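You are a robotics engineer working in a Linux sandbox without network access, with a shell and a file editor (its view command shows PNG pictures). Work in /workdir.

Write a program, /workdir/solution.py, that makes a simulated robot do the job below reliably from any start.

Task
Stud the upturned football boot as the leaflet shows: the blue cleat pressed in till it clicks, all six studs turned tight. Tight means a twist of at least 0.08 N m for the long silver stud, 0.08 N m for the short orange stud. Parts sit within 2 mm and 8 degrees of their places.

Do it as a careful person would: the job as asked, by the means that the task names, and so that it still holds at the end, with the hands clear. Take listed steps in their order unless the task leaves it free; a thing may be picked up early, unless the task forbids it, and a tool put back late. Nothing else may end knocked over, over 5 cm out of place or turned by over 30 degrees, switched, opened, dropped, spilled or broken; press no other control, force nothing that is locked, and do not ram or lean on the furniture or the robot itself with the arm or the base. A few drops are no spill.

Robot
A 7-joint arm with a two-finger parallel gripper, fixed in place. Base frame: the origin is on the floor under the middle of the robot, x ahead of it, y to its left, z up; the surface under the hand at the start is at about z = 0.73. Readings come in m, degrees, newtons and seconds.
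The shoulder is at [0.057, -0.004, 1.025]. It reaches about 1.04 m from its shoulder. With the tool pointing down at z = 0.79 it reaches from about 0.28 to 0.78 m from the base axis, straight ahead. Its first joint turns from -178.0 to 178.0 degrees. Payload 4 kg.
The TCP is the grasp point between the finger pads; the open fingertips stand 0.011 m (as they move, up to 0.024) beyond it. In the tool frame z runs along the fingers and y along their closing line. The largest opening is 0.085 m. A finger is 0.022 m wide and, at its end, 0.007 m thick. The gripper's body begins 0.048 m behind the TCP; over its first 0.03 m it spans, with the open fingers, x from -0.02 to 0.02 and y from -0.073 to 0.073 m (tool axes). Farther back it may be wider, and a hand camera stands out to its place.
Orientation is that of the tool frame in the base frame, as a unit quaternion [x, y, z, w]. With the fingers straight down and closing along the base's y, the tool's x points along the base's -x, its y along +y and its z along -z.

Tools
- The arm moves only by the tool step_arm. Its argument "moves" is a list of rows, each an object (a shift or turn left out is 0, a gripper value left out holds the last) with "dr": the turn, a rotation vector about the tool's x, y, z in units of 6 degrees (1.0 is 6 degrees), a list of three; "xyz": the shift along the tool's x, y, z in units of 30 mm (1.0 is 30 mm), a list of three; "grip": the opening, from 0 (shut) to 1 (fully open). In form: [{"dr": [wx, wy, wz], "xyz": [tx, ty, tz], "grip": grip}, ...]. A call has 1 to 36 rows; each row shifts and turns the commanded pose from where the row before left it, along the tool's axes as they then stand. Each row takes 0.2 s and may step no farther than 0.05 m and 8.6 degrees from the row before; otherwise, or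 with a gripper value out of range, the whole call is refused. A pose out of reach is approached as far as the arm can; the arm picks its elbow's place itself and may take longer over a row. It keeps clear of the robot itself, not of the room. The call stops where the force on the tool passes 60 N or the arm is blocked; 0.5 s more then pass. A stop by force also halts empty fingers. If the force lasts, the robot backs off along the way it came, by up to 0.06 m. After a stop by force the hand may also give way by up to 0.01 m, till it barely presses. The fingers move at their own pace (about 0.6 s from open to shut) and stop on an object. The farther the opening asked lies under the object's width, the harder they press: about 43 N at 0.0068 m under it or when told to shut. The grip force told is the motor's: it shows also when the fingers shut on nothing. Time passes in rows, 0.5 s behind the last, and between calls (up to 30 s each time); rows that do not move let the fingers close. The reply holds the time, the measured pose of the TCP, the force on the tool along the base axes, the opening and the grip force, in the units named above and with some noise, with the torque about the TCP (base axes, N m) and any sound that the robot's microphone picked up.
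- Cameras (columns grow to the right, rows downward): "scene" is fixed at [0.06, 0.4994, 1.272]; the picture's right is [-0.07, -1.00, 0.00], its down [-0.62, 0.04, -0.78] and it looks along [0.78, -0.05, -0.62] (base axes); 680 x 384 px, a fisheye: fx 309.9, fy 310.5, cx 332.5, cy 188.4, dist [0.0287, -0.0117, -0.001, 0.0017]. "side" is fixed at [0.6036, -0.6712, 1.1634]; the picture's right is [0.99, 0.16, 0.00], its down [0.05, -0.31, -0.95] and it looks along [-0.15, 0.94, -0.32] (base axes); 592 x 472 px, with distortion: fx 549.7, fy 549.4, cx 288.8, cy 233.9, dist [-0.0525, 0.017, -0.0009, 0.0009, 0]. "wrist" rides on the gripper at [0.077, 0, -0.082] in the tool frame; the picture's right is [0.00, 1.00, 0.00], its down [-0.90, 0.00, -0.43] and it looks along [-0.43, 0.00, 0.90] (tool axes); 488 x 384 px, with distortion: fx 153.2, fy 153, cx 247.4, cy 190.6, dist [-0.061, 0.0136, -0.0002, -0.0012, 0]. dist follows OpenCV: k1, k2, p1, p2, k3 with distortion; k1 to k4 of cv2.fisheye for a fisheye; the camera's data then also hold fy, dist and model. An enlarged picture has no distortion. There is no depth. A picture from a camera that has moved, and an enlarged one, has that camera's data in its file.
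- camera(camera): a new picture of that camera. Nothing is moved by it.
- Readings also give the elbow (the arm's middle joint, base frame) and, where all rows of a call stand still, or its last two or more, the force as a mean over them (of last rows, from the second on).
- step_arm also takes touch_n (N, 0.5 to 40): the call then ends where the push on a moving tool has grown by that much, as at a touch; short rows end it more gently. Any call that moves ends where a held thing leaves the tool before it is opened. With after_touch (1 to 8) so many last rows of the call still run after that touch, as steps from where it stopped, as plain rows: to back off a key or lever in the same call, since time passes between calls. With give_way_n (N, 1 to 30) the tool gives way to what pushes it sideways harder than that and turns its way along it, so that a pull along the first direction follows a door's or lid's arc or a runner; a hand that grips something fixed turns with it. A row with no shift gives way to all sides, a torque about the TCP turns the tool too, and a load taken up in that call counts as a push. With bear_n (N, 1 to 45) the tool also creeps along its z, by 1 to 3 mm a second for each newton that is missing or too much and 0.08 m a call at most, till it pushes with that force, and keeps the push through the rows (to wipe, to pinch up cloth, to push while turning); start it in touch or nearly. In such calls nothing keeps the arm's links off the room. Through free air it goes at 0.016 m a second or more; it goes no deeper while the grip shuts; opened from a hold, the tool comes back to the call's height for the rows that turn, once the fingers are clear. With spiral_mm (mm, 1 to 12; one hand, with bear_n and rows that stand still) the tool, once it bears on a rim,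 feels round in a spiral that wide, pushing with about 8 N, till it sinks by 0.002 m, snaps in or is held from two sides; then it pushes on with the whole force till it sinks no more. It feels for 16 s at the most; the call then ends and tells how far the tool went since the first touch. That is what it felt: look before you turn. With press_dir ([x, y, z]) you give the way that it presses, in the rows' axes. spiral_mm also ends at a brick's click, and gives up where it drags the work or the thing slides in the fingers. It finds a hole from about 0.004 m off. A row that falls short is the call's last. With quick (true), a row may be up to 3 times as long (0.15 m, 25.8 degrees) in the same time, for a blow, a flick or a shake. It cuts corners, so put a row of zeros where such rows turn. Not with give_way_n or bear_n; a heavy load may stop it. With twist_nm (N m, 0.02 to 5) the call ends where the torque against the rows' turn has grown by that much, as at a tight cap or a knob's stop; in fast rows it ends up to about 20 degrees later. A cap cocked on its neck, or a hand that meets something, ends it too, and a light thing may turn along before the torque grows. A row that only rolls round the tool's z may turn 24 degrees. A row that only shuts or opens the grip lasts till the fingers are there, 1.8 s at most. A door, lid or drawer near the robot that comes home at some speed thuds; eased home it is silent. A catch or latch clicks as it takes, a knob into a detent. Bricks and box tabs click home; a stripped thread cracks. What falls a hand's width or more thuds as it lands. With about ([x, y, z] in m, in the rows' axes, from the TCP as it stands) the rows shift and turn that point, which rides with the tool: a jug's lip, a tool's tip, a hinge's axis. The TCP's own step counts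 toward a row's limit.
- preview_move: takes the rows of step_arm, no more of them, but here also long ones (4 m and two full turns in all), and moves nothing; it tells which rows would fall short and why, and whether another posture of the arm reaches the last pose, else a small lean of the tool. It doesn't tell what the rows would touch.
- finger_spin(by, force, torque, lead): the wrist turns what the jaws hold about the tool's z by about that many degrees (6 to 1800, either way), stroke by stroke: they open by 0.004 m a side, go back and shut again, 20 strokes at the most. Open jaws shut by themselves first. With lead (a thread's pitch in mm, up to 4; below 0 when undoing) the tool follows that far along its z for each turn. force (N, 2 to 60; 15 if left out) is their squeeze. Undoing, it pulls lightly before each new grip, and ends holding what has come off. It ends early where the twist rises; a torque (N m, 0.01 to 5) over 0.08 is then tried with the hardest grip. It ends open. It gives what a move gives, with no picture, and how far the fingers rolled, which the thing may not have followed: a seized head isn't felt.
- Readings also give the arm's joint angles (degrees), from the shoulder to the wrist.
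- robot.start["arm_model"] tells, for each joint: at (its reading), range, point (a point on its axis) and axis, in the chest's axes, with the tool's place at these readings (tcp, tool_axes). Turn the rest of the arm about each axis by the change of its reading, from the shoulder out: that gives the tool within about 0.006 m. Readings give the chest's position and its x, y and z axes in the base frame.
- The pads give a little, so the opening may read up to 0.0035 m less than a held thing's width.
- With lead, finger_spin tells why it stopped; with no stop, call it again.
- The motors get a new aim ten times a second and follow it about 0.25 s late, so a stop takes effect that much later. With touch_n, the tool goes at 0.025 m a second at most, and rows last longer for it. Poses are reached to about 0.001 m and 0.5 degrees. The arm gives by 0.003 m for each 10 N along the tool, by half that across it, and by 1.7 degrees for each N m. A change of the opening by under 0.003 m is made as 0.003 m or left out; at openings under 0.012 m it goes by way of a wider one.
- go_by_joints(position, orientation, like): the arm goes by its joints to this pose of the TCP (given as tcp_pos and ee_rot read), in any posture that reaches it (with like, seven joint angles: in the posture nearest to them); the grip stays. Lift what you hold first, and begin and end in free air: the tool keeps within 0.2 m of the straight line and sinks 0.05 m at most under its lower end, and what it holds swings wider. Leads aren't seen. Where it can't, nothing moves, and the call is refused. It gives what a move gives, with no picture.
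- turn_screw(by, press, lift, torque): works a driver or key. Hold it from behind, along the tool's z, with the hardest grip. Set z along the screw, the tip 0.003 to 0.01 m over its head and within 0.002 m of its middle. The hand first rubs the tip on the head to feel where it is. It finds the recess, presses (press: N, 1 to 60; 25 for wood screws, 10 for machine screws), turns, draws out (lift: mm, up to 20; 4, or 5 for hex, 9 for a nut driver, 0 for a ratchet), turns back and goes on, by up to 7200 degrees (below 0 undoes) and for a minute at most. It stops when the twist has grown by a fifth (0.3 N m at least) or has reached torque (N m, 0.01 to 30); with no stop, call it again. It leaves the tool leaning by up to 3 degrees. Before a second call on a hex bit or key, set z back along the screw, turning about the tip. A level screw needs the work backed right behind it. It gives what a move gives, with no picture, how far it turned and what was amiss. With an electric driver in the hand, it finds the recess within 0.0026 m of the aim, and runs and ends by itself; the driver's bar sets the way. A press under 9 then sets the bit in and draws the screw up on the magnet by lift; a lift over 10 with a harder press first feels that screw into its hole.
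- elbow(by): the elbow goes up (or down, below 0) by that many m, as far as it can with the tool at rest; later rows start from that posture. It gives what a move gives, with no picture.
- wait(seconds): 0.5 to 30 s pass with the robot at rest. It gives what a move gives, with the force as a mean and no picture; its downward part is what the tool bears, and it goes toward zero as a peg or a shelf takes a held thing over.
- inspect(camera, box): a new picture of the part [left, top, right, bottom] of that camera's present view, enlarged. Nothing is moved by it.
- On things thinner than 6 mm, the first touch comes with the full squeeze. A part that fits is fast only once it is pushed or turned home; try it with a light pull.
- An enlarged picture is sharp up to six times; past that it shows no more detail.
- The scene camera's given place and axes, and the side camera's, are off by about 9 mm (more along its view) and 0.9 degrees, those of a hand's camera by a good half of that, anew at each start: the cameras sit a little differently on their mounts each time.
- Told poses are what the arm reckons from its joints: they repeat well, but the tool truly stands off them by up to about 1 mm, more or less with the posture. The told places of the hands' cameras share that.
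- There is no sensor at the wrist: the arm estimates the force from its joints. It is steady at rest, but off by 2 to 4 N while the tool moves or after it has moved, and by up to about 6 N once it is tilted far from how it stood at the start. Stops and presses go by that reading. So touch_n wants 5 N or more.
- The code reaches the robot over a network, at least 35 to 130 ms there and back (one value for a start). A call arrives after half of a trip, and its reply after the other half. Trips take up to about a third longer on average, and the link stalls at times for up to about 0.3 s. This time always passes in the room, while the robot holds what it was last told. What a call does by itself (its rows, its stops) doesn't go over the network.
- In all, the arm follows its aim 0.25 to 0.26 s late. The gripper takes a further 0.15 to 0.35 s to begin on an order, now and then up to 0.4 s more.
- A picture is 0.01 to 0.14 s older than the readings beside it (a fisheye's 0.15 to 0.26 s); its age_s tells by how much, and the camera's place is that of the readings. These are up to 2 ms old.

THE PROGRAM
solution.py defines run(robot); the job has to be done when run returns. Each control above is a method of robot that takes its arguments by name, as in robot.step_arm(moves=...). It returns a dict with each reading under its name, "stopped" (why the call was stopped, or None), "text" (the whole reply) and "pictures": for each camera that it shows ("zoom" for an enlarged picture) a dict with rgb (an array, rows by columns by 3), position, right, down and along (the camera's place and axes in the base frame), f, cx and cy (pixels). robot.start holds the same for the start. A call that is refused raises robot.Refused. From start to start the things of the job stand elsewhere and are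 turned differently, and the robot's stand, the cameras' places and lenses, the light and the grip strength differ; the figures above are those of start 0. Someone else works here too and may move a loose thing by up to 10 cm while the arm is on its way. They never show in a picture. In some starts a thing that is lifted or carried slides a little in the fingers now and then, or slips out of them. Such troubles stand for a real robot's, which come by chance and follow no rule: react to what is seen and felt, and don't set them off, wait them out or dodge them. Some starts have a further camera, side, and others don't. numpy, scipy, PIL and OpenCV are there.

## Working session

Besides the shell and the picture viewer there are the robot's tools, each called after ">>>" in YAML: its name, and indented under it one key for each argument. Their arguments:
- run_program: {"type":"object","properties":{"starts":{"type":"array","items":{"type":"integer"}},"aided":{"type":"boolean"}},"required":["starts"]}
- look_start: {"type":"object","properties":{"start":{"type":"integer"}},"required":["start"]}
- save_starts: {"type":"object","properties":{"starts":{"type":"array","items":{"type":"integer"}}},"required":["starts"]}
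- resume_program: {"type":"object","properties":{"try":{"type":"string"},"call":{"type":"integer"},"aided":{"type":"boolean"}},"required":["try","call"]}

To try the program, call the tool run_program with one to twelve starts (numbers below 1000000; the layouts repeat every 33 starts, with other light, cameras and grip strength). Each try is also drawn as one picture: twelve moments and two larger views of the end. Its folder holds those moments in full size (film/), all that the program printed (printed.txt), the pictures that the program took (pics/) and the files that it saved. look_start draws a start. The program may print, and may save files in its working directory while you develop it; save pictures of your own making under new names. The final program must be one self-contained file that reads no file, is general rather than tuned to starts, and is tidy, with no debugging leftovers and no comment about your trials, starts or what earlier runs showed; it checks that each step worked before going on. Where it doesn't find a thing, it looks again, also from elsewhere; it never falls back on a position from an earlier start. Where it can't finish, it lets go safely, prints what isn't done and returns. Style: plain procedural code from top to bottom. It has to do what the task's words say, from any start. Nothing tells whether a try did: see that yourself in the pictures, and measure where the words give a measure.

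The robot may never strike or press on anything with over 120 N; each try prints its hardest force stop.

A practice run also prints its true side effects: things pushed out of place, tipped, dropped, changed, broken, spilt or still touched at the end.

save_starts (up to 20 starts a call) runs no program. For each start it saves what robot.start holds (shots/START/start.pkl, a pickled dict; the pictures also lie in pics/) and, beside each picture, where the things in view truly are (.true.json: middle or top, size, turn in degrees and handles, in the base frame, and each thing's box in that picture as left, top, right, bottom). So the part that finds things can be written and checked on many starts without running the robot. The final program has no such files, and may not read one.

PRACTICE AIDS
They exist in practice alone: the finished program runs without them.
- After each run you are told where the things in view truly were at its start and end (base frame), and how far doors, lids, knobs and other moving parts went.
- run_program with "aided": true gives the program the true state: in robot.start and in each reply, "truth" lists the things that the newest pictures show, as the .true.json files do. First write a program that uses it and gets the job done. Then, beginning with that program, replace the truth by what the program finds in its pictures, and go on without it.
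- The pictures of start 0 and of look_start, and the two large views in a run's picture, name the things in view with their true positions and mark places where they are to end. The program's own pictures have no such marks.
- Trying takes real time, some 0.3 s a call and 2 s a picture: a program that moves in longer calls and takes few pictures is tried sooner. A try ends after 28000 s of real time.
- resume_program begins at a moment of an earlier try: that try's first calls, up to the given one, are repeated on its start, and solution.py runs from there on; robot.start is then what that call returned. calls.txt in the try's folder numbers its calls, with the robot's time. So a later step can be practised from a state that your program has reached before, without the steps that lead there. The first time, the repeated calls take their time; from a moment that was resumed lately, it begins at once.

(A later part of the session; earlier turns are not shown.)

```bash
cd /workdir && cat src/d_fit.py src/e_find.py
```

```text
# ---------------------------------------------------------------- the parts' shapes and their poses in a picture

def lathed(profile, corners=20):
    return np.array([turn(Z, 360 * k / corners) @ [r, 0, z] for r, z in profile for k in range(corners)]) * MM


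def mirrored(corners):
    return np.array([np.multiply(corner, (x, y, 1)) for corner in corners for x in (-1, 1) for y in (-1, 1)]) * MM


@lru_cache
def shape(kind):
    """A part as convex solids, with its edges cut into short bits.

    The origin is the middle of the face that seats on the sole; the thread or tang points along -z.
    """
    if kind == CLEAT:
        post = lathed([(1.35, 0), (2.73, 0.57), (3.3, 1.95), (3.3, 10), (2.73, 11.38), (1.35, 11.95)], 16)
        solids = [mirrored([(7.05, 1.65, 0), (7.05, 1.65, -5), (5.9, 0.7, -7)]),
                  (mirrored([(6.82, 2.52, 0)])[:, None] + post).reshape(-1, 3)]
    else:
        solids = [lathed([(2.35, 0), (2.35, -5.4), (1.8, -6)]), lathed([(9.24, 0), (9.24, 8.6)], 6), lathed(DOMES[kind])]
    hulls, bits = [ConvexHull(solid) for solid in solids], []
    for hull in hulls:
        for (face, corner), other in np.ndenumerate(hull.neighbors):
            normals = hull.equations[[face, other], :3]
            if face < other and normals[0] @ normals[1] < 0.9999:
                a, b = hull.points[np.delete(hull.simplices[face], corner)]
                count = int(np.linalg.norm(b - a) / 0.0015) + 1
                bits += [[a + (b - a) * (k + 0.5) / count, (b - a) / count, *normals] for k in range(count)]
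    solids = [hull.points[hull.vertices] for hull in hulls]
    corners = np.vstack(solids)
    return SimpleNamespace(solids=solids, corners=corners, middle=(corners.min(0) + corners.max(0)) / 2,
                           bits=np.array(bits), planes=[np.unique(hull.equations.round(6), axis=0) for hull in hulls])


def middle(part):
    return outward(part.pose, shape(part.kind).middle)


def resting(kind, rotation, place, level):
    """The pose of a part that lies on a level with its middle over a place."""
    origin = place - rotation @ shape(kind).middle
    return pose(rotation, np.r_[origin[:2], level - (shape(kind).corners @ rotation[2]).min()])


def behind(planes, points, camera):
    """Which points a convex solid hides from the camera."""
    height, rate = points @ planes[:, :3].T + planes[:, 3] + 0.0001, (camera - points) @ planes[:, :3].T + 1e-12
    crossing = -height / rate
    return np.where(rate < 0, crossing, 0).max(1, initial=0) < np.where(rate > 0, crossing, 1).min(1, initial=1)


def hidden(boxes, points, camera):
    result = np.zeros(len(points), bool)
    for frame, half, _ in boxes:
        planes = np.c_[np.r_[np.eye(3), -np.eye(3)], -np.r_[half, half]]
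        result |= behind(planes, inward(frame, points), inward(frame, camera))
    return result


def fingers(view):
    y = view.width / 2 / MM + 0.7
    return [block(view.hand, (-11.5, 11.5), ys, (-70, 0.5)) for ys in ((y, y + 15), (-y - 15, -y))]


def is_sunk(points):
    return gaps(points, S.boxes[1:5]) < -0.0005


def visible_edges(view, kind, frame):
    """Middles and spans of the bits of a part's outline and creases that the camera sees."""
    camera = eye(view)[:3, 3]
    points, spans, first, second = shape(kind).bits.transpose(1, 0, 2)
    sight = inward(frame, camera) - points
    facing = [(normals * sight).sum(1) > 0 for normals in (first, second)]
    shown = (facing[0] != facing[1]) | (facing[0] & ((first * second).sum(1) < 0.75))
    points, spans = points[shown], spans[shown]
    shown = ~hidden(fingers(view), outward(frame, points), camera) & ~is_sunk(outward(frame, points))
    for planes in shape(kind).planes:
        shown &= ~behind(planes, points, inward(frame, camera))
    return outward(frame, points[shown]), spans[shown] @ frame[:3, :3].T


def edge_field(view, near, spread):
    """The picture's edges as doubled directions, faint and strong ones alike, smeared over a spread in m."""
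    scale = view.f / np.linalg.norm(near - eye(view)[:3, 3])
    fine = max(0.8, 0.0002 * scale)
    smooth = np.log(cv2.GaussianBlur(view.rgb, None, fine) + 12) * fine * 2.5 / 8
    across, down = cv2.Sobel(smooth, -1, 1, 0), cv2.Sobel(smooth, -1, 0, 1)
    field = np.dstack([(down ** 2 - across ** 2).sum(2), -2 * (across * down).sum(2)])
    field /= 2 * (cv2.GaussianBlur((across ** 2 + down ** 2).sum(2), None, 3 * fine) + 0.0015)[..., None]
    return cv2.GaussianBlur(field, None, max(0.3, spread * scale))


def edge_match(view, field, kind, frame, shifts):
    """How well a part's edges fall on those in the picture, for each of some shifts."""
    points, spans = visible_edges(view, kind, frame)
    if len(points) < 10:
        return np.zeros(len(shifts))
    pixels = project(view, points)
    steps = (project(view, points + spans) - pixels) @ [1, 1j]
    outline = cv2.arcLength(cv2.convexHull(pixels.astype(np.float32)), True)
    doubled = steps ** 2 / (np.abs(steps) + 1e-9) / np.sqrt(np.abs(steps).sum() * outline)
    seen = sample(field, project(view, points + shifts[:, None]), cv2.BORDER_CONSTANT)
    return (seen * np.c_[doubled.real, doubled.imag]).sum((1, 2))


def blue_patch(view, near):
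    """A picture of half the size: 1 where it is blue round a point, -1 where it shows wood or something pale."""
    red, _, blue = np.log(cv2.pyrDown(view.rgb) + 12).transpose(2, 0, 1)
    reach = 0.025 * view.f / np.linalg.norm(near - eye(view)[:3, 3])
    close = np.linalg.norm(2 * np.indices(red.shape)[::-1].transpose(1, 2, 0) - project(view, near), axis=2) < reach
    limit = np.where(red > np.log(100), 0.3, -0.05)
    return (np.clip((blue - red - 0.35) / 0.2, 0, 1) * close - np.clip((limit - blue + red) / 0.15, 0, 1)).astype(np.float32)


def patch_mismatch(view, patch, kind, frame, shifts):
    """The blue outside a part's silhouette and the ground inside it, as a share of its area, for each of some shifts."""
    solids = [outward(frame, solid) for solid in shape(kind).solids]
    if is_sunk(solids[0].mean(0)[None])[0]:
        solids = solids[1:]
    outlines = [project(view, solid) / 2 for solid in solids]
    corner = np.vstack(outlines).min(0) - 2
    size = np.minimum(np.ptp(np.vstack(outlines), axis=0) + 5, 300).astype(int)
    fine = np.zeros(4 * size[::-1], np.float32)
    for outline in outlines:
        cv2.fillConvexPoly(fine, cv2.convexHull((4 * (outline - corner) + 2).astype(np.int32)), 1)
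    mask = cv2.resize(fine, tuple(size), interpolation=cv2.INTER_AREA)
    covered = cv2.filter2D(patch, -1, mask, anchor=(0, 0), borderType=cv2.BORDER_CONSTANT)
    centre = outward(frame, shape(kind).middle)
    corners = corner + (project(view, centre + shifts) - project(view, centre)) / 2
    return (np.maximum(patch, 0).sum() - sample(covered, corners[None], cv2.BORDER_CONSTANT)[0]) / mask.sum()


def spaced(directions, reach, step):
    ticks = np.arange(-int(reach / step), int(reach / step) + 1) * step
    return np.array(list(product(ticks, repeat=len(directions)))) @ np.array(directions)


def turned_about(frame, pivot, axis, degrees):
    rotation = turn(axis, degrees)
    return pose(rotation, pivot - rotation @ pivot) @ frame


def fit_pose(view, kind, guesses, directions, reach, axis=None):
    """The best pose near any guess, shifted along directions and turned about an axis, and how well it fits."""
    def best(frame):
        scores = edge_match(view, field, kind, frame, shifts)
        if kind == CLEAT:
            scores += 0.4 - 3 * patch_mismatch(view, patch, kind, frame, shifts)
        return shifted(frame, shifts[scores.argmax()]), scores.max()

    near = outward(guesses[0], shape(kind).middle)
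    patch, field, shifts = blue_patch(view, near), edge_field(view, near, 0.0005), spaced(directions, reach, 0.0007)
    fits = [best(guess) for guess in guesses]
    for keep, step in ((10, 0.0004), (5, 0.0002), (3, 0.0001)):
        field, shifts = edge_field(view, near, step / 2), spaced(directions, 2.1 * step, step)
        turns = [(Z, 0)] if axis is None else [(axis, k * step / 0.00014) for k in range(-2, 3)]
        fits = [max((best(turned_about(frame, outward(frame, shape(kind).middle), *by)) for by in turns),
                    key=lambda fit: fit[1]) for frame, _ in sorted(fits, key=lambda fit: -fit[1])[:keep]]
    return max(fits, key=lambda fit: fit[1])


# ---------------------------------------------------------------- finding the loose parts

def sight_gap(point, hand):
    """By how much the camera's line of sight to a point clears the boot and the room; below 0 where it is barred."""
    return gaps(np.linspace(point, (hand @ S.mount)[:3, 3], 60), S.boxes[3:]).min()


def watch(point, distance, liked=80):
    """Brings the camera to where it sees a point, at about a distance and a heading; tells whether it could."""
    goals, boxes = [], obstacles()
    for heading, pitch, farther in product(range(-90, 270, 30), (15, 0, 30, -15, 45, 60), (0, 0.05, 0.1)):
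        goal = viewpoint(point, bearing(S.rack[:3, 0]) + heading, pitch, distance + farther, 20)
        goals.append((abs(pitch - 15) + 300 * farther + 0.1 * abs(heading - liked) + 10 * variation(), goal))
    for goal in cheapest(goals):
        if hand_room(goal, S.width, boxes) > 0.01 and sight_gap(point, goal) > 0 and travel(goal):
            rest()
            return True
    return False


def odd_spots(view, centre, least):
    """Places on a level where something of a part's size stands out from its ground, the clearest first."""
    places = centre + spaced([X, Y], 0.2005, MM).reshape(401, 401, 3)
    pixels = project(view, places)
    flat = sample(cv2.GaussianBlur(view.rgb, None, 1), pixels)
    contrast = np.log((flat + 12) / (cv2.medianBlur(flat.astype(np.uint8), 41) + 12.0))
    oddness = np.minimum(np.hypot((contrast[..., 0] - contrast[..., 2]) / 0.3, contrast.mean(2) / 0.7), 1) ** 2
    oddness = cv2.GaussianBlur(oddness * in_picture(view, pixels), None, 5)
    peaks = (oddness == cv2.dilate(oddness, np.ones((13, 13)))) & (oddness > least) & in_picture(view, pixels, 10)
    return places[peaks][np.argsort(-oddness[peaks])]


def kind_at(view, place):
    red, green, blue = np.log(sample(view.rgb, project(view, place + spaced([X, Y], 0.006, 0.0005))[None])[0].T + 12)
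    if np.percentile(blue - red, 70) > 0.5:
        return CLEAT
    return ORANGE if np.percentile(red - green, 70) > 0.37 else SILVER


def fit_standing(view, kind, seats):
    """The best fit of a part that stands upright on one of some seats, which are poses."""
    guesses = [seat @ pose(turn(Z, yaw)) for seat in seats for yaw in range(0, 10 if kind == CLEAT else 60, 10)]
    return fit_pose(view, kind, guesses, [X, Y], 0.0015, Z)


def identify(view, spot, kind):
    """The loose part of a kind that a picture shows in the direction of a spot, or None."""
    pixel, places = project(view, spot), []
    for frame, half, _ in supports():
        level = frame[2, 3] + half[2]
        place = on_level(view, pixel, level + 0.008)
        if (np.abs(inward(frame, place)[:2]) < half[:2] + 0.003).all() and gaps([place], S.boxes)[0] > -0.0035:
            places.append((place, level))
    holes = np.vstack([rack_holes(kind), outward(S.rack, RACK_SLOT + spaced([X], 0.0055 * (kind != CLEAT), 0.0025))])
    fits = [fit_standing(view, kind, [pose(S.rack[:3, :3], hole)]) for hole in holes
            if np.linalg.norm(on_level(view, pixel, hole[2] + 0.008)[:2] - hole[:2]) < 0.012]
    usual = [rest for rest in RESTS[kind] if rest[0] > 0 or not fits]
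    propped = [(tilt, roll, 360) for tilt in range(15, 180, 15) for roll in (90, 0)]
    is_missed = S.setbacks > 1 and kind == kind_at(view, spot) == JOBS[len(S.fitted)][0]
    for rests, reach in [(usual, 0.008)] + [(usual + propped, 0.011)] * is_missed:
        guesses = [resting(kind, turn(Z, yaw) @ turn(Y, tilt) @ turn(Z, roll), place, level)
                   for place, level in places for tilt, roll, period in rests for yaw in range(0, period, 10)]
        if guesses:
            frame, score = fit_pose(view, kind, guesses, [X, Y], reach, Z)
            if gaps(outward(frame, shape(kind).corners), S.boxes[1:3]).min() > -0.003:
                fits.append((frame, score))
        frame, score = max(fits, key=lambda fit: fit[1], default=(None, 0))
        if score > GOOD_FIT:
            return SimpleNamespace(kind=kind, pose=frame, score=score)
    return None


def rack_holes(kind):
    return outward(S.rack, [RACK_SLOT] if kind == CLEAT else RACK_HOLES[[4, 3, 5, 2, 1, 0]])


def survey(wanted):
    """Finds the loose parts. Looks harder and farther afield while none of the wanted kind is seen."""
    near = [(0, 0.03, -0.008), (-0.14, 0.03, -0.008), (0.16, 0.03, -0.008)]
    far = [(0.1, 0.18, 0), (0, 0.145, 0), (0.03, 0.158, 0.127), (0.2, 0.18, -0.008), (-0.145, 0.18, -0.008),
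           (0, 0.24, -0.008), (-0.3, -0.04, -0.008), (0.35, -0.02, -0.008)]
    found = []
    grip(0.025)
    for number, station in enumerate(near + near + far):
        thorough, centre = number >= len(near), outward(S.rack, station)
        is_seen = any(part.kind == wanted and part.score > GOOD_FIT for part in found)
        if is_seen and (thorough or len(found + S.fitted) >= len(JOBS)):
            break
        if not watch(centre + 0.01 * Z, *((0.22, 0) if thorough else (0.27, 80))):
            continue
        if number == 0:
            find_leaflet()
        overview = look(centre, 2.3)
        spots = odd_spots(overview, centre, 0.35 if thorough else 0.58)
        spots = [spot for spot in spots[~hidden(fingers(overview), spots + 0.004 * Z, eye(overview)[:3, 3])]
                 if sight_gap(spot + 0.004 * Z, S.hand) > -0.012 * thorough and gaps([spot], supports())[0] < 0.015]
        for spot in spots[:14]:
            if is_new(spot, found, 0.013):
                view = look(spot)
                part = identify(view, spot, kind_at(view, spot))
                if part is not None and is_new(middle(part), found, 0.009):
                    part.score -= 0.2 * sum(np.linalg.norm(middle(part) - place) < 0.008 for place in S.doubtful)
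                    found.append(part)
    S.parts = []
    for part in sorted(found, key=lambda part: -part.score):
        if [other.kind for other in S.parts + S.fitted].count(part.kind) < [kind for kind, _ in JOBS].count(part.kind):
            S.parts.append(part)


def is_new(place, found, distance):
    return all(np.linalg.norm(middle(part) - place) > distance for part in found + S.fitted)
```

```bash
cd /workdir && cat src/f_plan.py
```

```text
# ---------------------------------------------------------------- planning

def variation():
    """A random extra cost that grows with the setbacks, so that a failed choice is not simply repeated."""
    return S.chance.random() * min(max(S.setbacks - 1, 0), 3)


def cheapest(options):
    return [option for _, option in sorted(options, key=lambda pair: pair[0])]


def way_out(hand):
    """The way, for each m of rise, by which the fingers leave a part: up and back, or aslant where that is barred."""
    straight = unit(unit(Z - hand[2, 1] * hand[:3, 1]) - hand[:3, 2])
    ways = [turn(hand[:3, 1], slant) @ straight for slant in (0, 20, -20, 40, -40)]
    ways = [way / way[2] for way in ways if way[2] > 0.45]
    return next((way for way in ways if hand_room(shifted(hand, RISE * way), 0.028, S.boxes) > 0.004), ways[0])


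def backed_off(hand, rise=RISE):
    return shifted(hand, rise * way_out(hand))


def can_reach(hand, opening, boxes):
    """Whether the hand has room at a pose and on its way there, and the arm can follow."""
    if hand_room(hand, opening, boxes) < 0.0005:
        return False
    way = way_out(hand)
    if any(hand_room(shifted(hand, rise * way), opening, boxes) < room
           for rise, room in ((RISE, 0.0035), (0.008, 0.0005), (0.02, 0.001))):
        return False
    joints = posture(shifted(hand, RISE * way))
    return joints is not None and solve_joints(hand, joints) is not None


def opening_for(part, hand):
    return np.ptp(outward(part.pose, shape(part.kind).corners) @ hand[:3, 1]) + 0.007


def is_upright(part):
    return angle(part.pose[:3, 2], Z) < 10


def top_hold(roll, lean):
    """The hand's pose, in a part's frame, that holds it from above with the fingers just clear of its seat."""
    rotation = pointing(roll, lean)
    return pose(rotation, (min(lean / 3, 2 + lean / 7) * turn(Z, roll) @ X + (2 + 11 * rotation[2, 0]) * Z) * MM)


def top_grasp(part, work):
    """The hand's pose that takes an upright part by two flat sides, or None."""
    boxes, options = obstacles(part), []
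    for roll in (work.heading, work.heading + 180) if part.kind == CLEAT else range(0, 360, 60):
        hand = part.pose @ top_hold(roll, work.lean)
        options.append((abs(wrapped(heading_of(hand) - bearing(S.boot[:3, 0]) - work.heading)), hand))
    return next((hand for hand in cheapest(options) if can_reach(hand, opening_for(part, hand), boxes)), None)


def can_set(place, held, opening, boxes):
    """Whether the hand can bring a part, as it holds it, down into an upright place."""
    low, high = (shifted(place, height * Z) @ np.linalg.inv(held) for height in (0.004, 0.026))
    return (hand_room(low, opening - 0.006, boxes) > 0 and can_reach(low, opening + 0.004, boxes)
            and hand_room(high, opening, boxes) > 0.003 and posture(high) is not None)


def rack_place(kind, held, opening, boxes):
    """A free pose in the rack that a held part can be brought to, and then taken from above; or None."""
    unturned = heading_of(np.linalg.inv(held))
    yaws = (0, 180) if kind == CLEAT else np.array([75, 90, 60, 105, 120, 45, 135, 20, 0]) - unturned
    for hole, yaw in product(rack_holes(kind), yaws):
        place = pose(S.rack[:3, :3] @ turn(Z, yaw), hole)
        if gaps([hole + 0.014 * Z], boxes)[0] > 0.011 and can_set(place, held, opening, boxes) and any(
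                can_reach(pose(S.rack[:3, :3] @ pointing(heading), hole + 0.003 * Z), 0.03, boxes) for heading in (0, 180)):
            return place
    return None


def slot_place(kind, held, opening, boxes):
    """The pose in the sole's slot that a held cleat can be brought to, or None."""
    places = [S.boot @ pose(turn(Z, yaw), SOLE_SLOT) for yaw in (0, 180) if kind == CLEAT]
    return next((place for place in places if can_set(place, held, opening, boxes)), None)


def side_hold(roll, lean, depth, higher=0):
    """The hand's pose, in a part's frame, that holds it from the side and leaves its thread or tang free."""
    rotation = pointing(roll, lean)
    aside = 11 + higher + (depth * np.cos(np.radians(lean)) - 5) / np.sin(np.radians(lean))
    return pose(rotation, (4.3 * Z + rotation @ [aside, 0, depth]) * MM)


def side_grasp(part, boxes):
    """The hand's pose that takes a lying part so that it can be stood up in the rack, or else in the sole; or None."""
    if part.kind == CLEAT:
        holds = product(range(0, 360, 90), (82, 86, 90, 60), (6, 4.5, 3.3, 2.3, 1.8), (0, 3.5))
    else:
        holds = product(range(0, 360, 30), (82, 86, 90, 74, 60, 45), (6, 5.4, 4.4, 3), [0])
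    options, grown = [], [(frame, half + 0.0012, rounding) for frame, half, rounding in boxes]
    for roll, lean, depth, higher in holds:
        hand = part.pose @ side_hold(roll, lean, depth, higher)
        if hand[2, 2] < -0.7 and hand_room(hand, opening_for(part, hand), boxes) > 0:
            options.append((0.1 * abs(lean - 80) - depth + higher + 5 * abs(hand[2, 1]) + variation(), hand))
    for place_for, hand in product((rack_place, slot_place), cheapest(options)):
        opening, held = opening_for(part, hand), np.linalg.inv(hand) @ part.pose
        if can_reach(hand, opening, boxes) and place_for(part.kind, held, opening, grown) is not None:
            return hand
    return None


def loose_grasps(part):
    """All poses of the hand that pinch a part well enough to lay it elsewhere, the surest first."""
    corners, options = outward(part.pose, shape(part.kind).corners), []
    tilt = angle(part.pose[:3, 2], Z)
    first = bearing(part.pose[:3, 2 if 10 < tilt < 170 else 0])
    for yaw, lean, pitch in product(range(0, 360, 10), (0, -6, 6, -12, 12, -20, 20, -30, 30), range(-40, 73, 8)):
        rotation = pointing(first + yaw) @ turn(X, lean) @ turn(Y, pitch)
        local = corners @ rotation
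        contacts = np.array([local[np.abs(local[:, 1] - side) < 0.0005].mean(0)
                             for side in (local[:, 1].min(), local[:, 1].max())])
        skew = np.linalg.norm((contacts[1] - contacts[0])[[0, 2]]) / np.ptp(local[:, 1])
        points, wanted = hand_shape(opening_for(part, pose(rotation)))
        lowest = (points @ rotation[2] - wanted).min()
        for aside in (0, -0.004, 0.004, -0.0075, 0.0075):
            centre = rotation @ (contacts.mean(0) + aside * X)
            deepest = min(0.007, (centre[2] + lowest - corners[:, 2].min() - 0.001) / -rotation[2, 2])
            for depth in np.arange(deepest, 0.002, -0.0025) if skew < 0.25 else []:
                cost = 15 * skew + abs(lean) / 15 + abs(pitch) / 30 + 150 * abs(aside) - 600 * min(depth, 0.006)
                options.append((cost + variation(), pose(rotation, centre + depth * rotation[:, 2])))
    return cheapest(options)


def free_spots(part, boxes):
    """Places on the bench with room round them, best those a little behind the rack."""
    places = outward(S.rack, lattice((-130, 220), (-6, 84), (-8, -8), 5))
    room = np.minimum(gaps(places, boxes[1:]), 0.026)
    merit = room - 0.01 * np.linalg.norm(places - middle(part), axis=1) - 0.1 * np.abs(inward(S.rack, places)[:, 1] - 0.04)
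    spots = []
    for index in np.argsort(-merit):
        if room[index] > 0.02 and all(np.linalg.norm(places[index] - spot) > 0.033 for spot in spots):
            spots.append(places[index])
    return spots[:12]


def relaying(part):
    """The hand's poses that take a part and lay it down in a handier way, or None.

    Best is a place from which it can be stood up next; else one where it lies on its side; else any with room.
    """
    boxes, level, axis = obstacles(part), S.rack[2, 3] - RACK_HEIGHT, part.pose[:3, 2]
    places = list(product(free_spots(part, boxes), bearing(S.rack[:3, 0]) + np.array([-80, -100, -65, -115, -45, 0, 45, 90, 135, 180])))
    tilt, roll, _ = RESTS[part.kind][0]

    @lru_cache
    def is_handy(index):
        spot, direction = places[index]
        poses = [resting(part.kind, turn(Z, direction + off) @ turn(Y, tilt) @ turn(Z, roll), spot + aside * S.rack[:3, 1], level)
                 for off, aside in ((0, 0), (-6, -0.0015), (6, -0.0015), (0, 0.0015))]
        return all(side_grasp(SimpleNamespace(kind=part.kind, pose=lying), boxes) is not None for lying in poses)

    grasps = []
    for hand in loose_grasps(part):
        if len(grasps) < 14 and all(np.abs(hand - other).max() > 0.2 for other in grasps) and can_reach(
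                hand, opening_for(part, hand), boxes):
            grasps.append(hand)
    options = []
    for (rank, hand), (index, (spot, direction)) in product(enumerate(grasps), enumerate(places)):
        for tipping in (0, -30, 30, -45, 45, 60, 75, 90) if abs(axis[2]) > 0.3 and abs(hand[2, 1]) < 0.1 else (0,):
            tipped = turn(hand[:3, 1], tipping) @ part.pose[:3, :3]
            slope = abs(tipped[2, 2])
            if tipping == 0 or slope < 0.55:
                lying = resting(part.kind, turn(Z, direction - bearing(tipped[:, 2])) @ tipped, spot, level)
                cost = rank + 0.02 * index + 3 * slope + 15 * (slope > 0.3) + 20 * (slope > 0.55) + variation()
                move = (hand, lying @ np.linalg.inv(part.pose) @ hand)
                options += [(cost, (move, index)), (cost + 8, (move, None))]
    for (hand, put), index in cheapest(options):
        if can_reach(shifted(put, 0.004 * Z), opening_for(part, hand) + 0.008, boxes) and (index is None or is_handy(index)):
            return hand, put
    return None


def raking_pose(part, rotation, way, height):
    """The hand's pose that has the fingertips, at a height over the part's ground, just behind it along a way."""
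    corners, points = outward(part.pose, shape(part.kind).corners), hand_shape(RAKE_OPENING)[0] @ rotation.T
    lowest = points[points[:, 2] < points[:, 2].min() + 0.003]
    hand = pose(rotation, np.r_[(middle(part) - lowest.mean(0))[:2], corners[:, 2].min() + height - points[:, 2].min()])
    while hand_room(hand, RAKE_OPENING, [box_round(part)]) < 0.001:
        hand = shifted(hand, -0.002 * unit(way))
    return hand


def raking(part):
    """The hand's poses from and to which the nearly shut fingers push a part out of a tight place, or None."""
    boxes, corners, options = obstacles(part), outward(part.pose, shape(part.kind).corners), []
    for direction, length in product(range(0, 360, 15), (0.025, 0.04, 0.06)):
        way = length * turn(Z, direction) @ X
        before, after = (np.minimum(gaps(place + np.outer([0, 0.11], Z), boxes[1:]), [0.025, 0.08]).sum()
                         for place in (middle(part), middle(part) + way))
        if (after > before + 0.008 and inward(S.rack, middle(part) + way)[1] > -0.03
                and all(gaps(corners + share * way + 0.002 * Z, boxes).min() > 0 for share in np.linspace(0.2, 1, 5))):
            options += [(-1000 * after + 100 * length + pitch / 10 + 1000 * height + 5 * variation(),
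                         (pointing(direction + heading, pitch), way, height))
                        for heading, pitch, height in product((180, 165, 195, 0, 90, 270), range(0, 71, 10), (0.003, 0.0115))
                        if height < np.ptp(corners[:, 2]) - 0.003]
    for rotation, way, height in cheapest(options):
        hand = raking_pose(part, rotation, way, height)
        if all(can_reach(shifted(hand, share * way), RAKE_OPENING, boxes) for share in (0, 1.1, 0.3, 0.7)):
            return hand, shifted(hand, 1.1 * way)
    return None


def plan_work(kind, target):
    """How the hand is to stand over a place on the sole: its heading, its lean and the stroke it has room for; or None.

    The hand leans where the place is too far away, or the wall too near, for it to stand upright.
    """
    boxes, options = S.boxes[len(supports()):], []
    for lean in (0, 10, 15, 20, 25, 30, 35):
        merits = {}
        for heading in range(0, 360, 10):
            hand = pose(S.boot[:3, :3], target) @ top_hold(heading, lean)
            stretch = np.linalg.norm(outward(backed_off(hand, 0.025), -S.arm.hand_length * Z) - S.arm.shoulder)
            roll = wrapped(heading_of(hand) - bearing(target - S.arm.shoulder))
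            merits[heading] = min(hand_room(hand, 0.025, boxes) / 0.007 - 0.15, (0.72 - stretch) / 0.025, (158 - abs(roll)) / 15, 1)
        for heading, stroke in product(range(0, 360, 90), [0]) if kind == CLEAT else product(merits, (120, 60)):
            merit = min(merits[(heading - rolled) % 360] for rolled in range(0, stroke + 1, 10))
            if merit > 0 and (lean == 0 or stroke < 120):
                options.append((lean - 25 * merit - stroke / 12 + abs(wrapped(heading - stroke / 2)) / 30,
                                SimpleNamespace(heading=heading, lean=lean, stroke=stroke, seat=target, turned=None)))
    for work in cheapest(options):
        if all(posture(pose(S.boot[:3, :3], target) @ top_hold(work.heading - rolled, work.lean)) is not None
               for rolled in (0, work.stroke)):
            return work
    return None
```

```bash
cd /workdir && cat src/g_do.py
```

```text
# ---------------------------------------------------------------- handling a part

def expect_held():
    expect(S.width > 0.007, f"the {S.held.kind} slipped out of the fingers")


def come_down(hand):
    """Brings the open fingers down on either side of a part."""
    settle(backed_off(hand, 0.02), 0.0007)
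    slide(hand, 0.003, touch_n=15)
    expect(S.hand[2, 3] < hand[2, 3] + 0.0025, "the fingers met something on their way down")


def come_to(part, hand, opening):
    """Brings the fingers down at a part, after a last close look. Tells False if it lies otherwise than was thought."""
    grip(opening)
    expect(travel(backed_off(hand)), f"there is no way to the {part.kind}")
    rest()
    view = look(middle(part))
    seen = identify(view, middle(part), part.kind)
    if seen is None and sight_gap(middle(part), S.hand) < 0 and part.score > GOOD_FIT + 0.2:
        come_down(hand)
        return True
    if seen is None:
        S.doubtful.append(middle(part))
        raise RuntimeError(f"the {part.kind} is not where it was seen")
    frame, score = fit_pose(view, part.kind, [part.pose], [X, Y], 0.002, Z)
    if seen.score > score + 0.1:
        part.pose = seen.pose
        return False
    come_down(frame @ np.linalg.inv(part.pose) @ hand)
    part.pose = frame
    return True


def pick(part):
    """Takes the part that is between the fingers, and lifts it."""
    grip(0)
    expect(S.width > 0.007, f"the fingers missed the {part.kind}")
    S.parts = [other for other in S.parts if other is not part]
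    S.held = SimpleNamespace(kind=part.kind, pose=np.linalg.inv(S.hand) @ part.pose)
    slide(backed_off(S.aim), 0.006)
    expect_held()


def rake(part, first, last):
    grip(RAKE_OPENING)
    expect(travel(backed_off(first)), f"there is no way to the {part.kind}")
    come_down(first)
    slide(last, 0.004, touch_n=15)
    slide(backed_off(S.aim), 0.006)


def shift_leaflet():
    """Slides the leaflet a little off the boot, once at most; tells whether that has made room."""
    if S.leaflet is None or S.leaflet_shifted:
        return False
    before, away = S.leaflet, -S.leaflet[:3, 0]
    hands = [pose(S.rack[:3, :3] @ pointing(heading, pitch), outward(before, [0.026, 0.012, height]))
             for height, heading, pitch in product((0.05, 0.08, 0.03), (90, 75, 105), (30, 40, 50))]
    hand = next((hand for hand in hands if can_reach(hand, RAKE_OPENING, obstacles())), None)
    grip(RAKE_OPENING)
    if hand is None or not travel(backed_off(hand)):
        return False
    S.leaflet_shifted = True
    come_down(hand)
    slide(shifted(hand, 0.04 * away), 0.003, touch_n=15)
    slide(hand)
    slide(backed_off(hand))
    watch(outward(S.rack, [0, 0.07, 0]), 0.36)
    find_leaflet()
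    return S.leaflet is not before


def fit_held(view, guess, has_rolled, tilts):
    """The best pose of the held part near a guess, and its fit.

    A picture shows only the part of a shift that is across the line of sight. A part that has rolled is taken
    to have gone across its own axis; any other, if it has clearly shifted that way, to have slid downward.
    """
    waist, closing = outward(guess, WAIST), view.hand[:3, 1]
    across, down = unit(np.cross(closing, waist - eye(view)[:3, 3])), unit(closing[2] * closing - Z)
    guesses = [turned_about(guess, waist, closing, tilt) for tilt in tilts]
    for way in [np.cross(closing, guess[:3, 2])] if has_rolled else [across, down]:
        frame, score = fit_pose(view, S.held.kind, guesses, [way, closing / 8], 0.008, closing if len(tilts) > 1 else None)
        if (outward(frame, WAIST) - waist) @ across * (across @ down) < 0.0004:
            break
    return frame, score


def measure_held():
    """Measures how the part sits between the fingers, where it may have shifted or swivelled."""
    kind, before = S.held.kind, S.held.pose
    rest()
    expect_held()
    sides = [before[:3, :3] @ turn(Z, roll) @ Y for roll in range(0, 360, 90 if kind == CLEAT else 30)]
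    corners = shape(kind).corners @ before[:3, :3].T
    side = min(sides, key=lambda side: angle(side, Y) + 50 * abs(np.ptp(corners @ side) - S.width) / MM)
    waist = outward(before, WAIST)
    guess = S.hand @ shifted(turned_about(before, waist, unit(np.cross(side, Y)), angle(side, Y)), -waist * Y)
    view = look(outward(guess, WAIST))
    frame, score = fit_held(view, guess, angle(side, Y) > 15, [0])
    other, better = fit_held(view, guess, angle(side, Y) > 15, range(-36, 37, 6))
    swivel = angle(frame[:3, 2], other[:3, 2])
    expect(max(score, better) > GOOD_FIT, f"the {kind} sits askew in the fingers")
    least_swivel, least_gain = (8, 0.25) if kind == CLEAT else (3.5, 0)
    if swivel > least_swivel and better > score + least_gain + 0.003 * swivel:
        frame = other
    S.held.pose = np.linalg.inv(S.hand) @ frame
    S.held.pose[1, 3] = 0


def holding_at(place, height=0.0):
    """The hand's pose that has the held part by a height over a place."""
    return shifted(place, height * Z) @ np.linalg.inv(S.held.pose)


def held_height(place):
    """How high the end of the held part's thread or tang is over a place."""
    return (S.hand @ S.held.pose)[2, 3] + shape(S.held.kind).corners[:, 2].min() - place[2, 3]


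def let_go():
    grip(S.width + 0.009)
    S.held = None
    slide(backed_off(S.hand), 0.005)


def find_again(part):
    """Looks how a part lies that the hand has just left."""
    rest()
    seen = identify(look(middle(part)), middle(part), part.kind)
    expect(seen is not None, f"the {part.kind} did not stay where it was put")
    S.parts.insert(0, seen)


def lay_down(put):
    expect(travel(backed_off(put)), "there is no way to the free place")
    slide(backed_off(put, 0.007), 0.005, touch_n=15)
    slide(backed_off(put, -0.001), 0.001, touch_n=12)
    expect_held()
    part = SimpleNamespace(kind=S.held.kind, pose=S.hand @ S.held.pose)
    let_go()
    find_again(part)


def touch_down(place):
    """Lowers the held part gently on a place; tells how high its end stays."""
    settle(holding_at(place, 0.003 - shape(S.held.kind).corners[:, 2].min()))
    slide(shifted(S.aim, -0.007 * Z), 0.001)
    expect_held()
    return held_height(place)


def feel_in(place):
    """Sets the held part's thread or tang well into a plain hole."""
    for _ in range(3):
        expect(hand_room(holding_at(place, 0.004), S.width, obstacles()) > -0.001,
               f"the {S.held.kind} has slid too far in the fingers")
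        if touch_down(place) < -0.002:
            slide(holding_at(place, -0.0005), 0.001)
        if held_height(place) > -0.003:
            note(S.robot.step_arm(moves=[{}] * 3, bear_n=8, spiral_mm=4, press_dir=(-S.hand[2, :3]).tolist()))
            S.aim = S.hand
        if held_height(place) < -0.002:
            return
        slide(shifted(S.aim, 0.02 * Z), 0.004)
        measure_held()
    raise RuntimeError(f"the {S.held.kind} did not go into its hole")


def stand_in_rack():
    """Stands the held part up in the rack. Tells False for a cleat that has to go straight to the sole."""
    measure_held()
    for _ in range(3):
        place = rack_place(S.held.kind, S.held.pose, S.width + 0.005, obstacles())
        if place is None:
            expect(S.held.kind == CLEAT, f"the {S.held.kind} cannot be stood up as it sits in the fingers")
            return False
        expect(travel(holding_at(place, 0.026)), "there is no way to the rack")
        measure_held()
        if np.linalg.norm(turn_between(S.hand, holding_at(place))) < 15:
            break
    feel_in(place)
    part = SimpleNamespace(kind=S.held.kind, pose=place)
    let_go()
    find_again(part)
    return True


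def next_move(parts, work):
    """What to do next to get one of some parts: a deed, the part for it, and the hand's first and last pose; or None."""
    for part in sorted(parts, key=lambda part: not is_upright(part)):
        hand = top_grasp(part, work) if is_upright(part) else side_grasp(part, obstacles(part))
        if hand is not None:
            return "take", part, hand, None
    neighbours = [other for other in S.parts if other.kind != parts[0].kind
                  and any(np.linalg.norm(middle(other) - middle(part)) < 0.08 for part in parts)]
    for group, (deed, plan) in product((parts, neighbours), (("relay", relaying), ("rake", raking))):
        for part in group:
            poses = plan(part)
            if poses is not None:
                return (deed, part, *poses)
    return None


def fetch(kind, work):
    """Gets a part of a kind into the fingers so that it can be set into the sole."""
    survey(kind)
    for _ in range(8):
        parts = [part for part in S.parts if part.kind == kind]
        expect(parts, f"no loose {kind} was found")
        move = next_move(parts, work) or shift_leaflet() and next_move(parts, work)
        if not move:
            S.doubtful += [middle(part) for part in parts]
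            raise RuntimeError(f"the hand cannot get at a {kind}")
        deed, part, first, last = move
        if deed == "rake":
            rake(part, first, last)
            survey(kind)
        elif come_to(part, first, opening_for(part, first)):
            pick(part)
            if deed == "relay":
                lay_down(last)
            elif is_upright(part) or not stand_in_rack():
                return
    raise RuntimeError(f"no {kind} could be stood up")


# ---------------------------------------------------------------- fitting

def withdrawn(hand, rise):
    return hand @ pose(place=rise / hand[2, 2] * Z)


def come_over_slot():
    """Carries the held cleat over its slot, and measures both again from there; tells the cleat's place."""
    place = slot_place(CLEAT, S.held.pose, S.width + 0.005, obstacles())
    expect(place is not None, "the cleat cannot be set in as it sits in the fingers")
    expect(travel(holding_at(place, 0.026)), "there is no way to the boot")
    measure_held()
    view = look(place[:3, 3], 3)
    seen = [(hole_near(view, socket, SOCKET_RADIUS), socket) for socket in outward(S.boot, SOCKETS[2:])]
    misses = [hole - socket for hole, socket in seen if hole is not None]
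    return shifted(place, np.median(misses, axis=0)) if misses else place


def come_over_socket(work):
    """Carries the held stud over its socket, and measures both again from there; tells the stud's place."""
    def upright(seat):
        return pose(S.boot[:3, :3] @ turn(Z, work.heading - heading_of(np.linalg.inv(S.held.pose))), seat)

    expect(travel(withdrawn(holding_at(upright(work.seat)), 0.028)), "there is no way to the boot")
    measure_held()
    expect(hand_room(holding_at(upright(work.seat), 0.004), S.width, obstacles()) > 0,
           f"the {S.held.kind} has slid too far in the fingers")
    socket = hole_near(look(work.seat), work.seat, SOCKET_RADIUS)
    expect(socket is not None, "the socket is not seen to be free")
    return upright(socket)


def find_mouth(place):
    """Sets the held stud's thread into a socket's mouth, where it stands lower than on the sole beside it."""
    beside = 0.009 * unit((S.boot[:3, 3] - place[:3, 3]) @ S.boot[:3, 1] * S.boot[:3, 1])
    around = [[radius * turn(Z, first + third) @ X for third in (0, 120, 240)]
              for radius, firsts in ((0.0012, (0, 60)), (0.0024, (30, 90, 0, 60))) for first in firsts]
    for offsets in [[0 * X], [0 * X]] + around:
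        lower = touch_down(shifted(place, beside))
        S.held.pose = S.held.pose @ pose(place=-lower * Z)
        for offset in offsets if lower > -0.002 else []:
            slide(shifted(S.aim, 0.008 * Z))
            if touch_down(shifted(place, offset)) < -0.00045:
                return
        slide(shifted(S.aim, 0.008 * Z))
    raise RuntimeError(f"the {S.held.kind} did not find its socket")


def roll(axis, hold, first, last):
    """Turns the hand, whose pose is given from a point, about the upright through that point."""
    angles = np.linspace(first, last, int(np.ceil(abs(last - first) / (20 if hold[2, 2] < -0.999 else 7))) + 1)[1:]
    reply = follow([pose(turn(Z, degrees), axis) @ hold for degrees in angles], quick=True)
    expect(not reply["stopped"], f"the hand was stopped while turning: {reply['stopped']}")


def set_in(work):
    """Sets the held part into its place on the sole, starts a stud's thread, and lets go."""
    S.clicked = False
    if S.held.kind == CLEAT:
        place = come_over_slot()
        feel_in(place)
        work.seat = place[:3, 3]
    else:
        place = come_over_socket(work)
        find_mouth(place)
        work.seat = np.r_[(S.hand @ S.held.pose)[:2, 3], place[2, 3]]
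        roll(work.seat - 0.003 * Z, shifted(S.hand, -work.seat), 0, -work.stroke)
    work.turned = work.stroke
    let_go()


def standing_part(kind, work):
    """The part that is seen standing in its place on the sole, or None."""
    over = pose(S.boot[:3, :3], work.seat) @ top_hold(work.heading - work.stroke / 2, work.lean)
    expect(travel(withdrawn(over, 0.035)), "there is no way to the boot")
    rest()
    spot = work.seat + 0.008 * Z
    view = look(spot)
    frame, score = fit_standing(view, kind, [pose(S.boot[:3, :3], work.seat + high * Z) for high in (0, 0.0025, 0.005)])
    if score < GOOD_FIT + 0.15:
        fallen = identify(view, spot, kind)
        if fallen is not None and fallen.score > score:
            return None
    is_there = score > GOOD_FIT or kind == kind_at(view, spot) == CLEAT
    return SimpleNamespace(kind=kind, pose=pose(frame[:3, :3], work.seat)) if is_there else None


def press_cleat(work):
    """Presses the cleat, which stands in its slot, with the shut fingers till it clicks."""
    cleat = standing_part(CLEAT, work)
    expect(cleat is not None, "the cleat did not stay in its slot")
    grip(0)
    home = pose(S.boot[:3, :3] @ pointing(work.heading, work.lean), work.seat + 0.012 * Z)
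    home = home @ pose(place=0.011 * (work.lean > 0) * X)
    settle(shifted(home, 0.011 * Z))
    slide(home, 0.002)
    for _ in range(18):
        reply = slide(shifted(S.aim, -0.0025 * Z), 0.001)
        if S.clicked or reply["stopped"] or reply["wrist_force"][2] > 50:
            break
    proud = S.hand[2, 3] - home[2, 3]
    slide(shifted(home, 0.025 * Z), 0.005)
    expect(proud < (0.002 if S.clicked else 0.0005), "the cleat did not click in")
    return cleat


def centred(axis):
    """A point of a gripped stud's axis, corrected by where the stud holds the hand."""
    closing = unit(S.hand[:3, 1] * (X + Y))
    return axis + closing * (closing @ (S.hand[:3, 3] - axis))


def run_down(stud, work):
    """Turns a stud, stroke by stroke, till its corners pry the fingers open; tells how far it went."""
    def hold():
        return shifted(top_hold(heading, work.lean), max(0, 0.003 - THREAD_PITCH * work.turned / 360) * Z)

    heading, before = bearing(S.boot[:3, 0]) + work.heading, work.turned
    first = -((heading - bearing(stud.pose[:3, 0]) + 10) % 60) + 10
    grip(0.025)
    come_down(pose(turn(Z, first), work.seat) @ hold())
    while work.turned < THREAD_TURN[1]:
        if np.linalg.norm((S.hand - S.aim)[:2, 3]) > 0.0007:
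            settle(S.aim)
        expect(grip(LIGHT_GRIP)["width"] > 0.015, f"the fingers lost the {stud.kind}")
        work.seat = centred(work.seat)
        angles = np.linspace(first, -work.stroke, int(np.ceil((first + work.stroke) / 20)) + 1)
        for start, end in zip(angles, angles[1:]):
            roll(work.seat - (0.002 if work.turned < 480 else 0.0004) * Z, hold(), start, end)
            work.turned += start - end
            if S.width > 0.017:
                let_go()
                return work.turned - before
        work.seat, first = centred(work.seat), 0
        grip(0.025)
        roll(work.seat, hold(), -work.stroke, 0)
    grip(0)
    S.held = SimpleNamespace(kind=stud.kind, pose=np.linalg.inv(S.hand) @ shifted(stud.pose, 0.005 * Z))
    raise RuntimeError(f"the thread of the {stud.kind} did not take")


def screw_stud(kind, work):
    """Turns a stud that stands in its socket till it is tight, and then tries it with a fresh grip."""
    for _ in range(4):
        stud = standing_part(kind, work)
        expect(stud is not None, f"the {kind} did not stay in its socket")
        if run_down(stud, work) <= 40:
            expect(work.turned > THREAD_TURN[0], f"the {kind} jams above its seat")
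            return stud
    raise RuntimeError(f"the {kind} does not stay tight")


# ---------------------------------------------------------------- the job

def recover():
    """Gets the hand clear after a setback, and lays down what it still holds."""
    rest()
    if S.held is None or S.width < 0.007:
        S.held = None
        grip(min(S.width + 0.008, 0.026))
    boxes = obstacles()
    ways = [backed_off(S.hand, 0.03), shifted(S.hand, 0.03 * Z), shifted(S.hand, -0.03 * S.hand[:3, 2])]
    slide(max(ways, key=lambda way: hand_room(way, S.width, boxes)), 0.006)
    if S.held is not None:
        part = SimpleNamespace(kind=S.held.kind, pose=S.hand @ S.held.pose)
        for spot, heading in product(free_spots(part, boxes), (-70, -100, -45, 0, 45)):
            put = pose(S.rack[:3, :3] @ pointing(heading), spot - 0.005 * Z)
            if can_reach(put, 0.035, boxes) and travel(backed_off(put)):
                slide(put, 0.0015, touch_n=12)
                let_go()
                break
    S.held = None
    grip(0.026)


def fit_part(kind, target):
    """Fits one part to its place on the boot, over again after setbacks; tells whether that was done."""
    seat = outward(S.boot, target)
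    work = plan_work(kind, seat) or shift_leaflet() and plan_work(kind, seat)
    expect(work, f"there is no room for the hand over the place of the {kind}")
    for S.setbacks in range(ATTEMPTS):
        try:
            if S.setbacks:
                recover()
            if work.turned is None or standing_part(kind, work) is None:
                work.turned, work.seat = None, seat
                fetch(kind, work)
                set_in(work)
            S.fitted.append(press_cleat(work) if kind == CLEAT else screw_stud(kind, work))
            return True
        except (RuntimeError, S.robot.Refused) as trouble:
            print(f"Setback: {trouble}.")
    return False


def run(robot):
    set_up(robot)
    try:
        measure_bench()
        if not all(fit_part(kind, target) for kind, target in JOBS):
            recover()
        watch(outward(S.rack, [0, 0.07, 0.05]), 0.36)
    except (RuntimeError, robot.Refused) as trouble:
        print(f"Stopped: {trouble}.")
    left = [kind for kind, _ in JOBS[len(S.fitted):]]
    print(f"Not done, still to be fitted: {', '.join(left)}." if left else "The cleat is in and all six studs are tight.")
```

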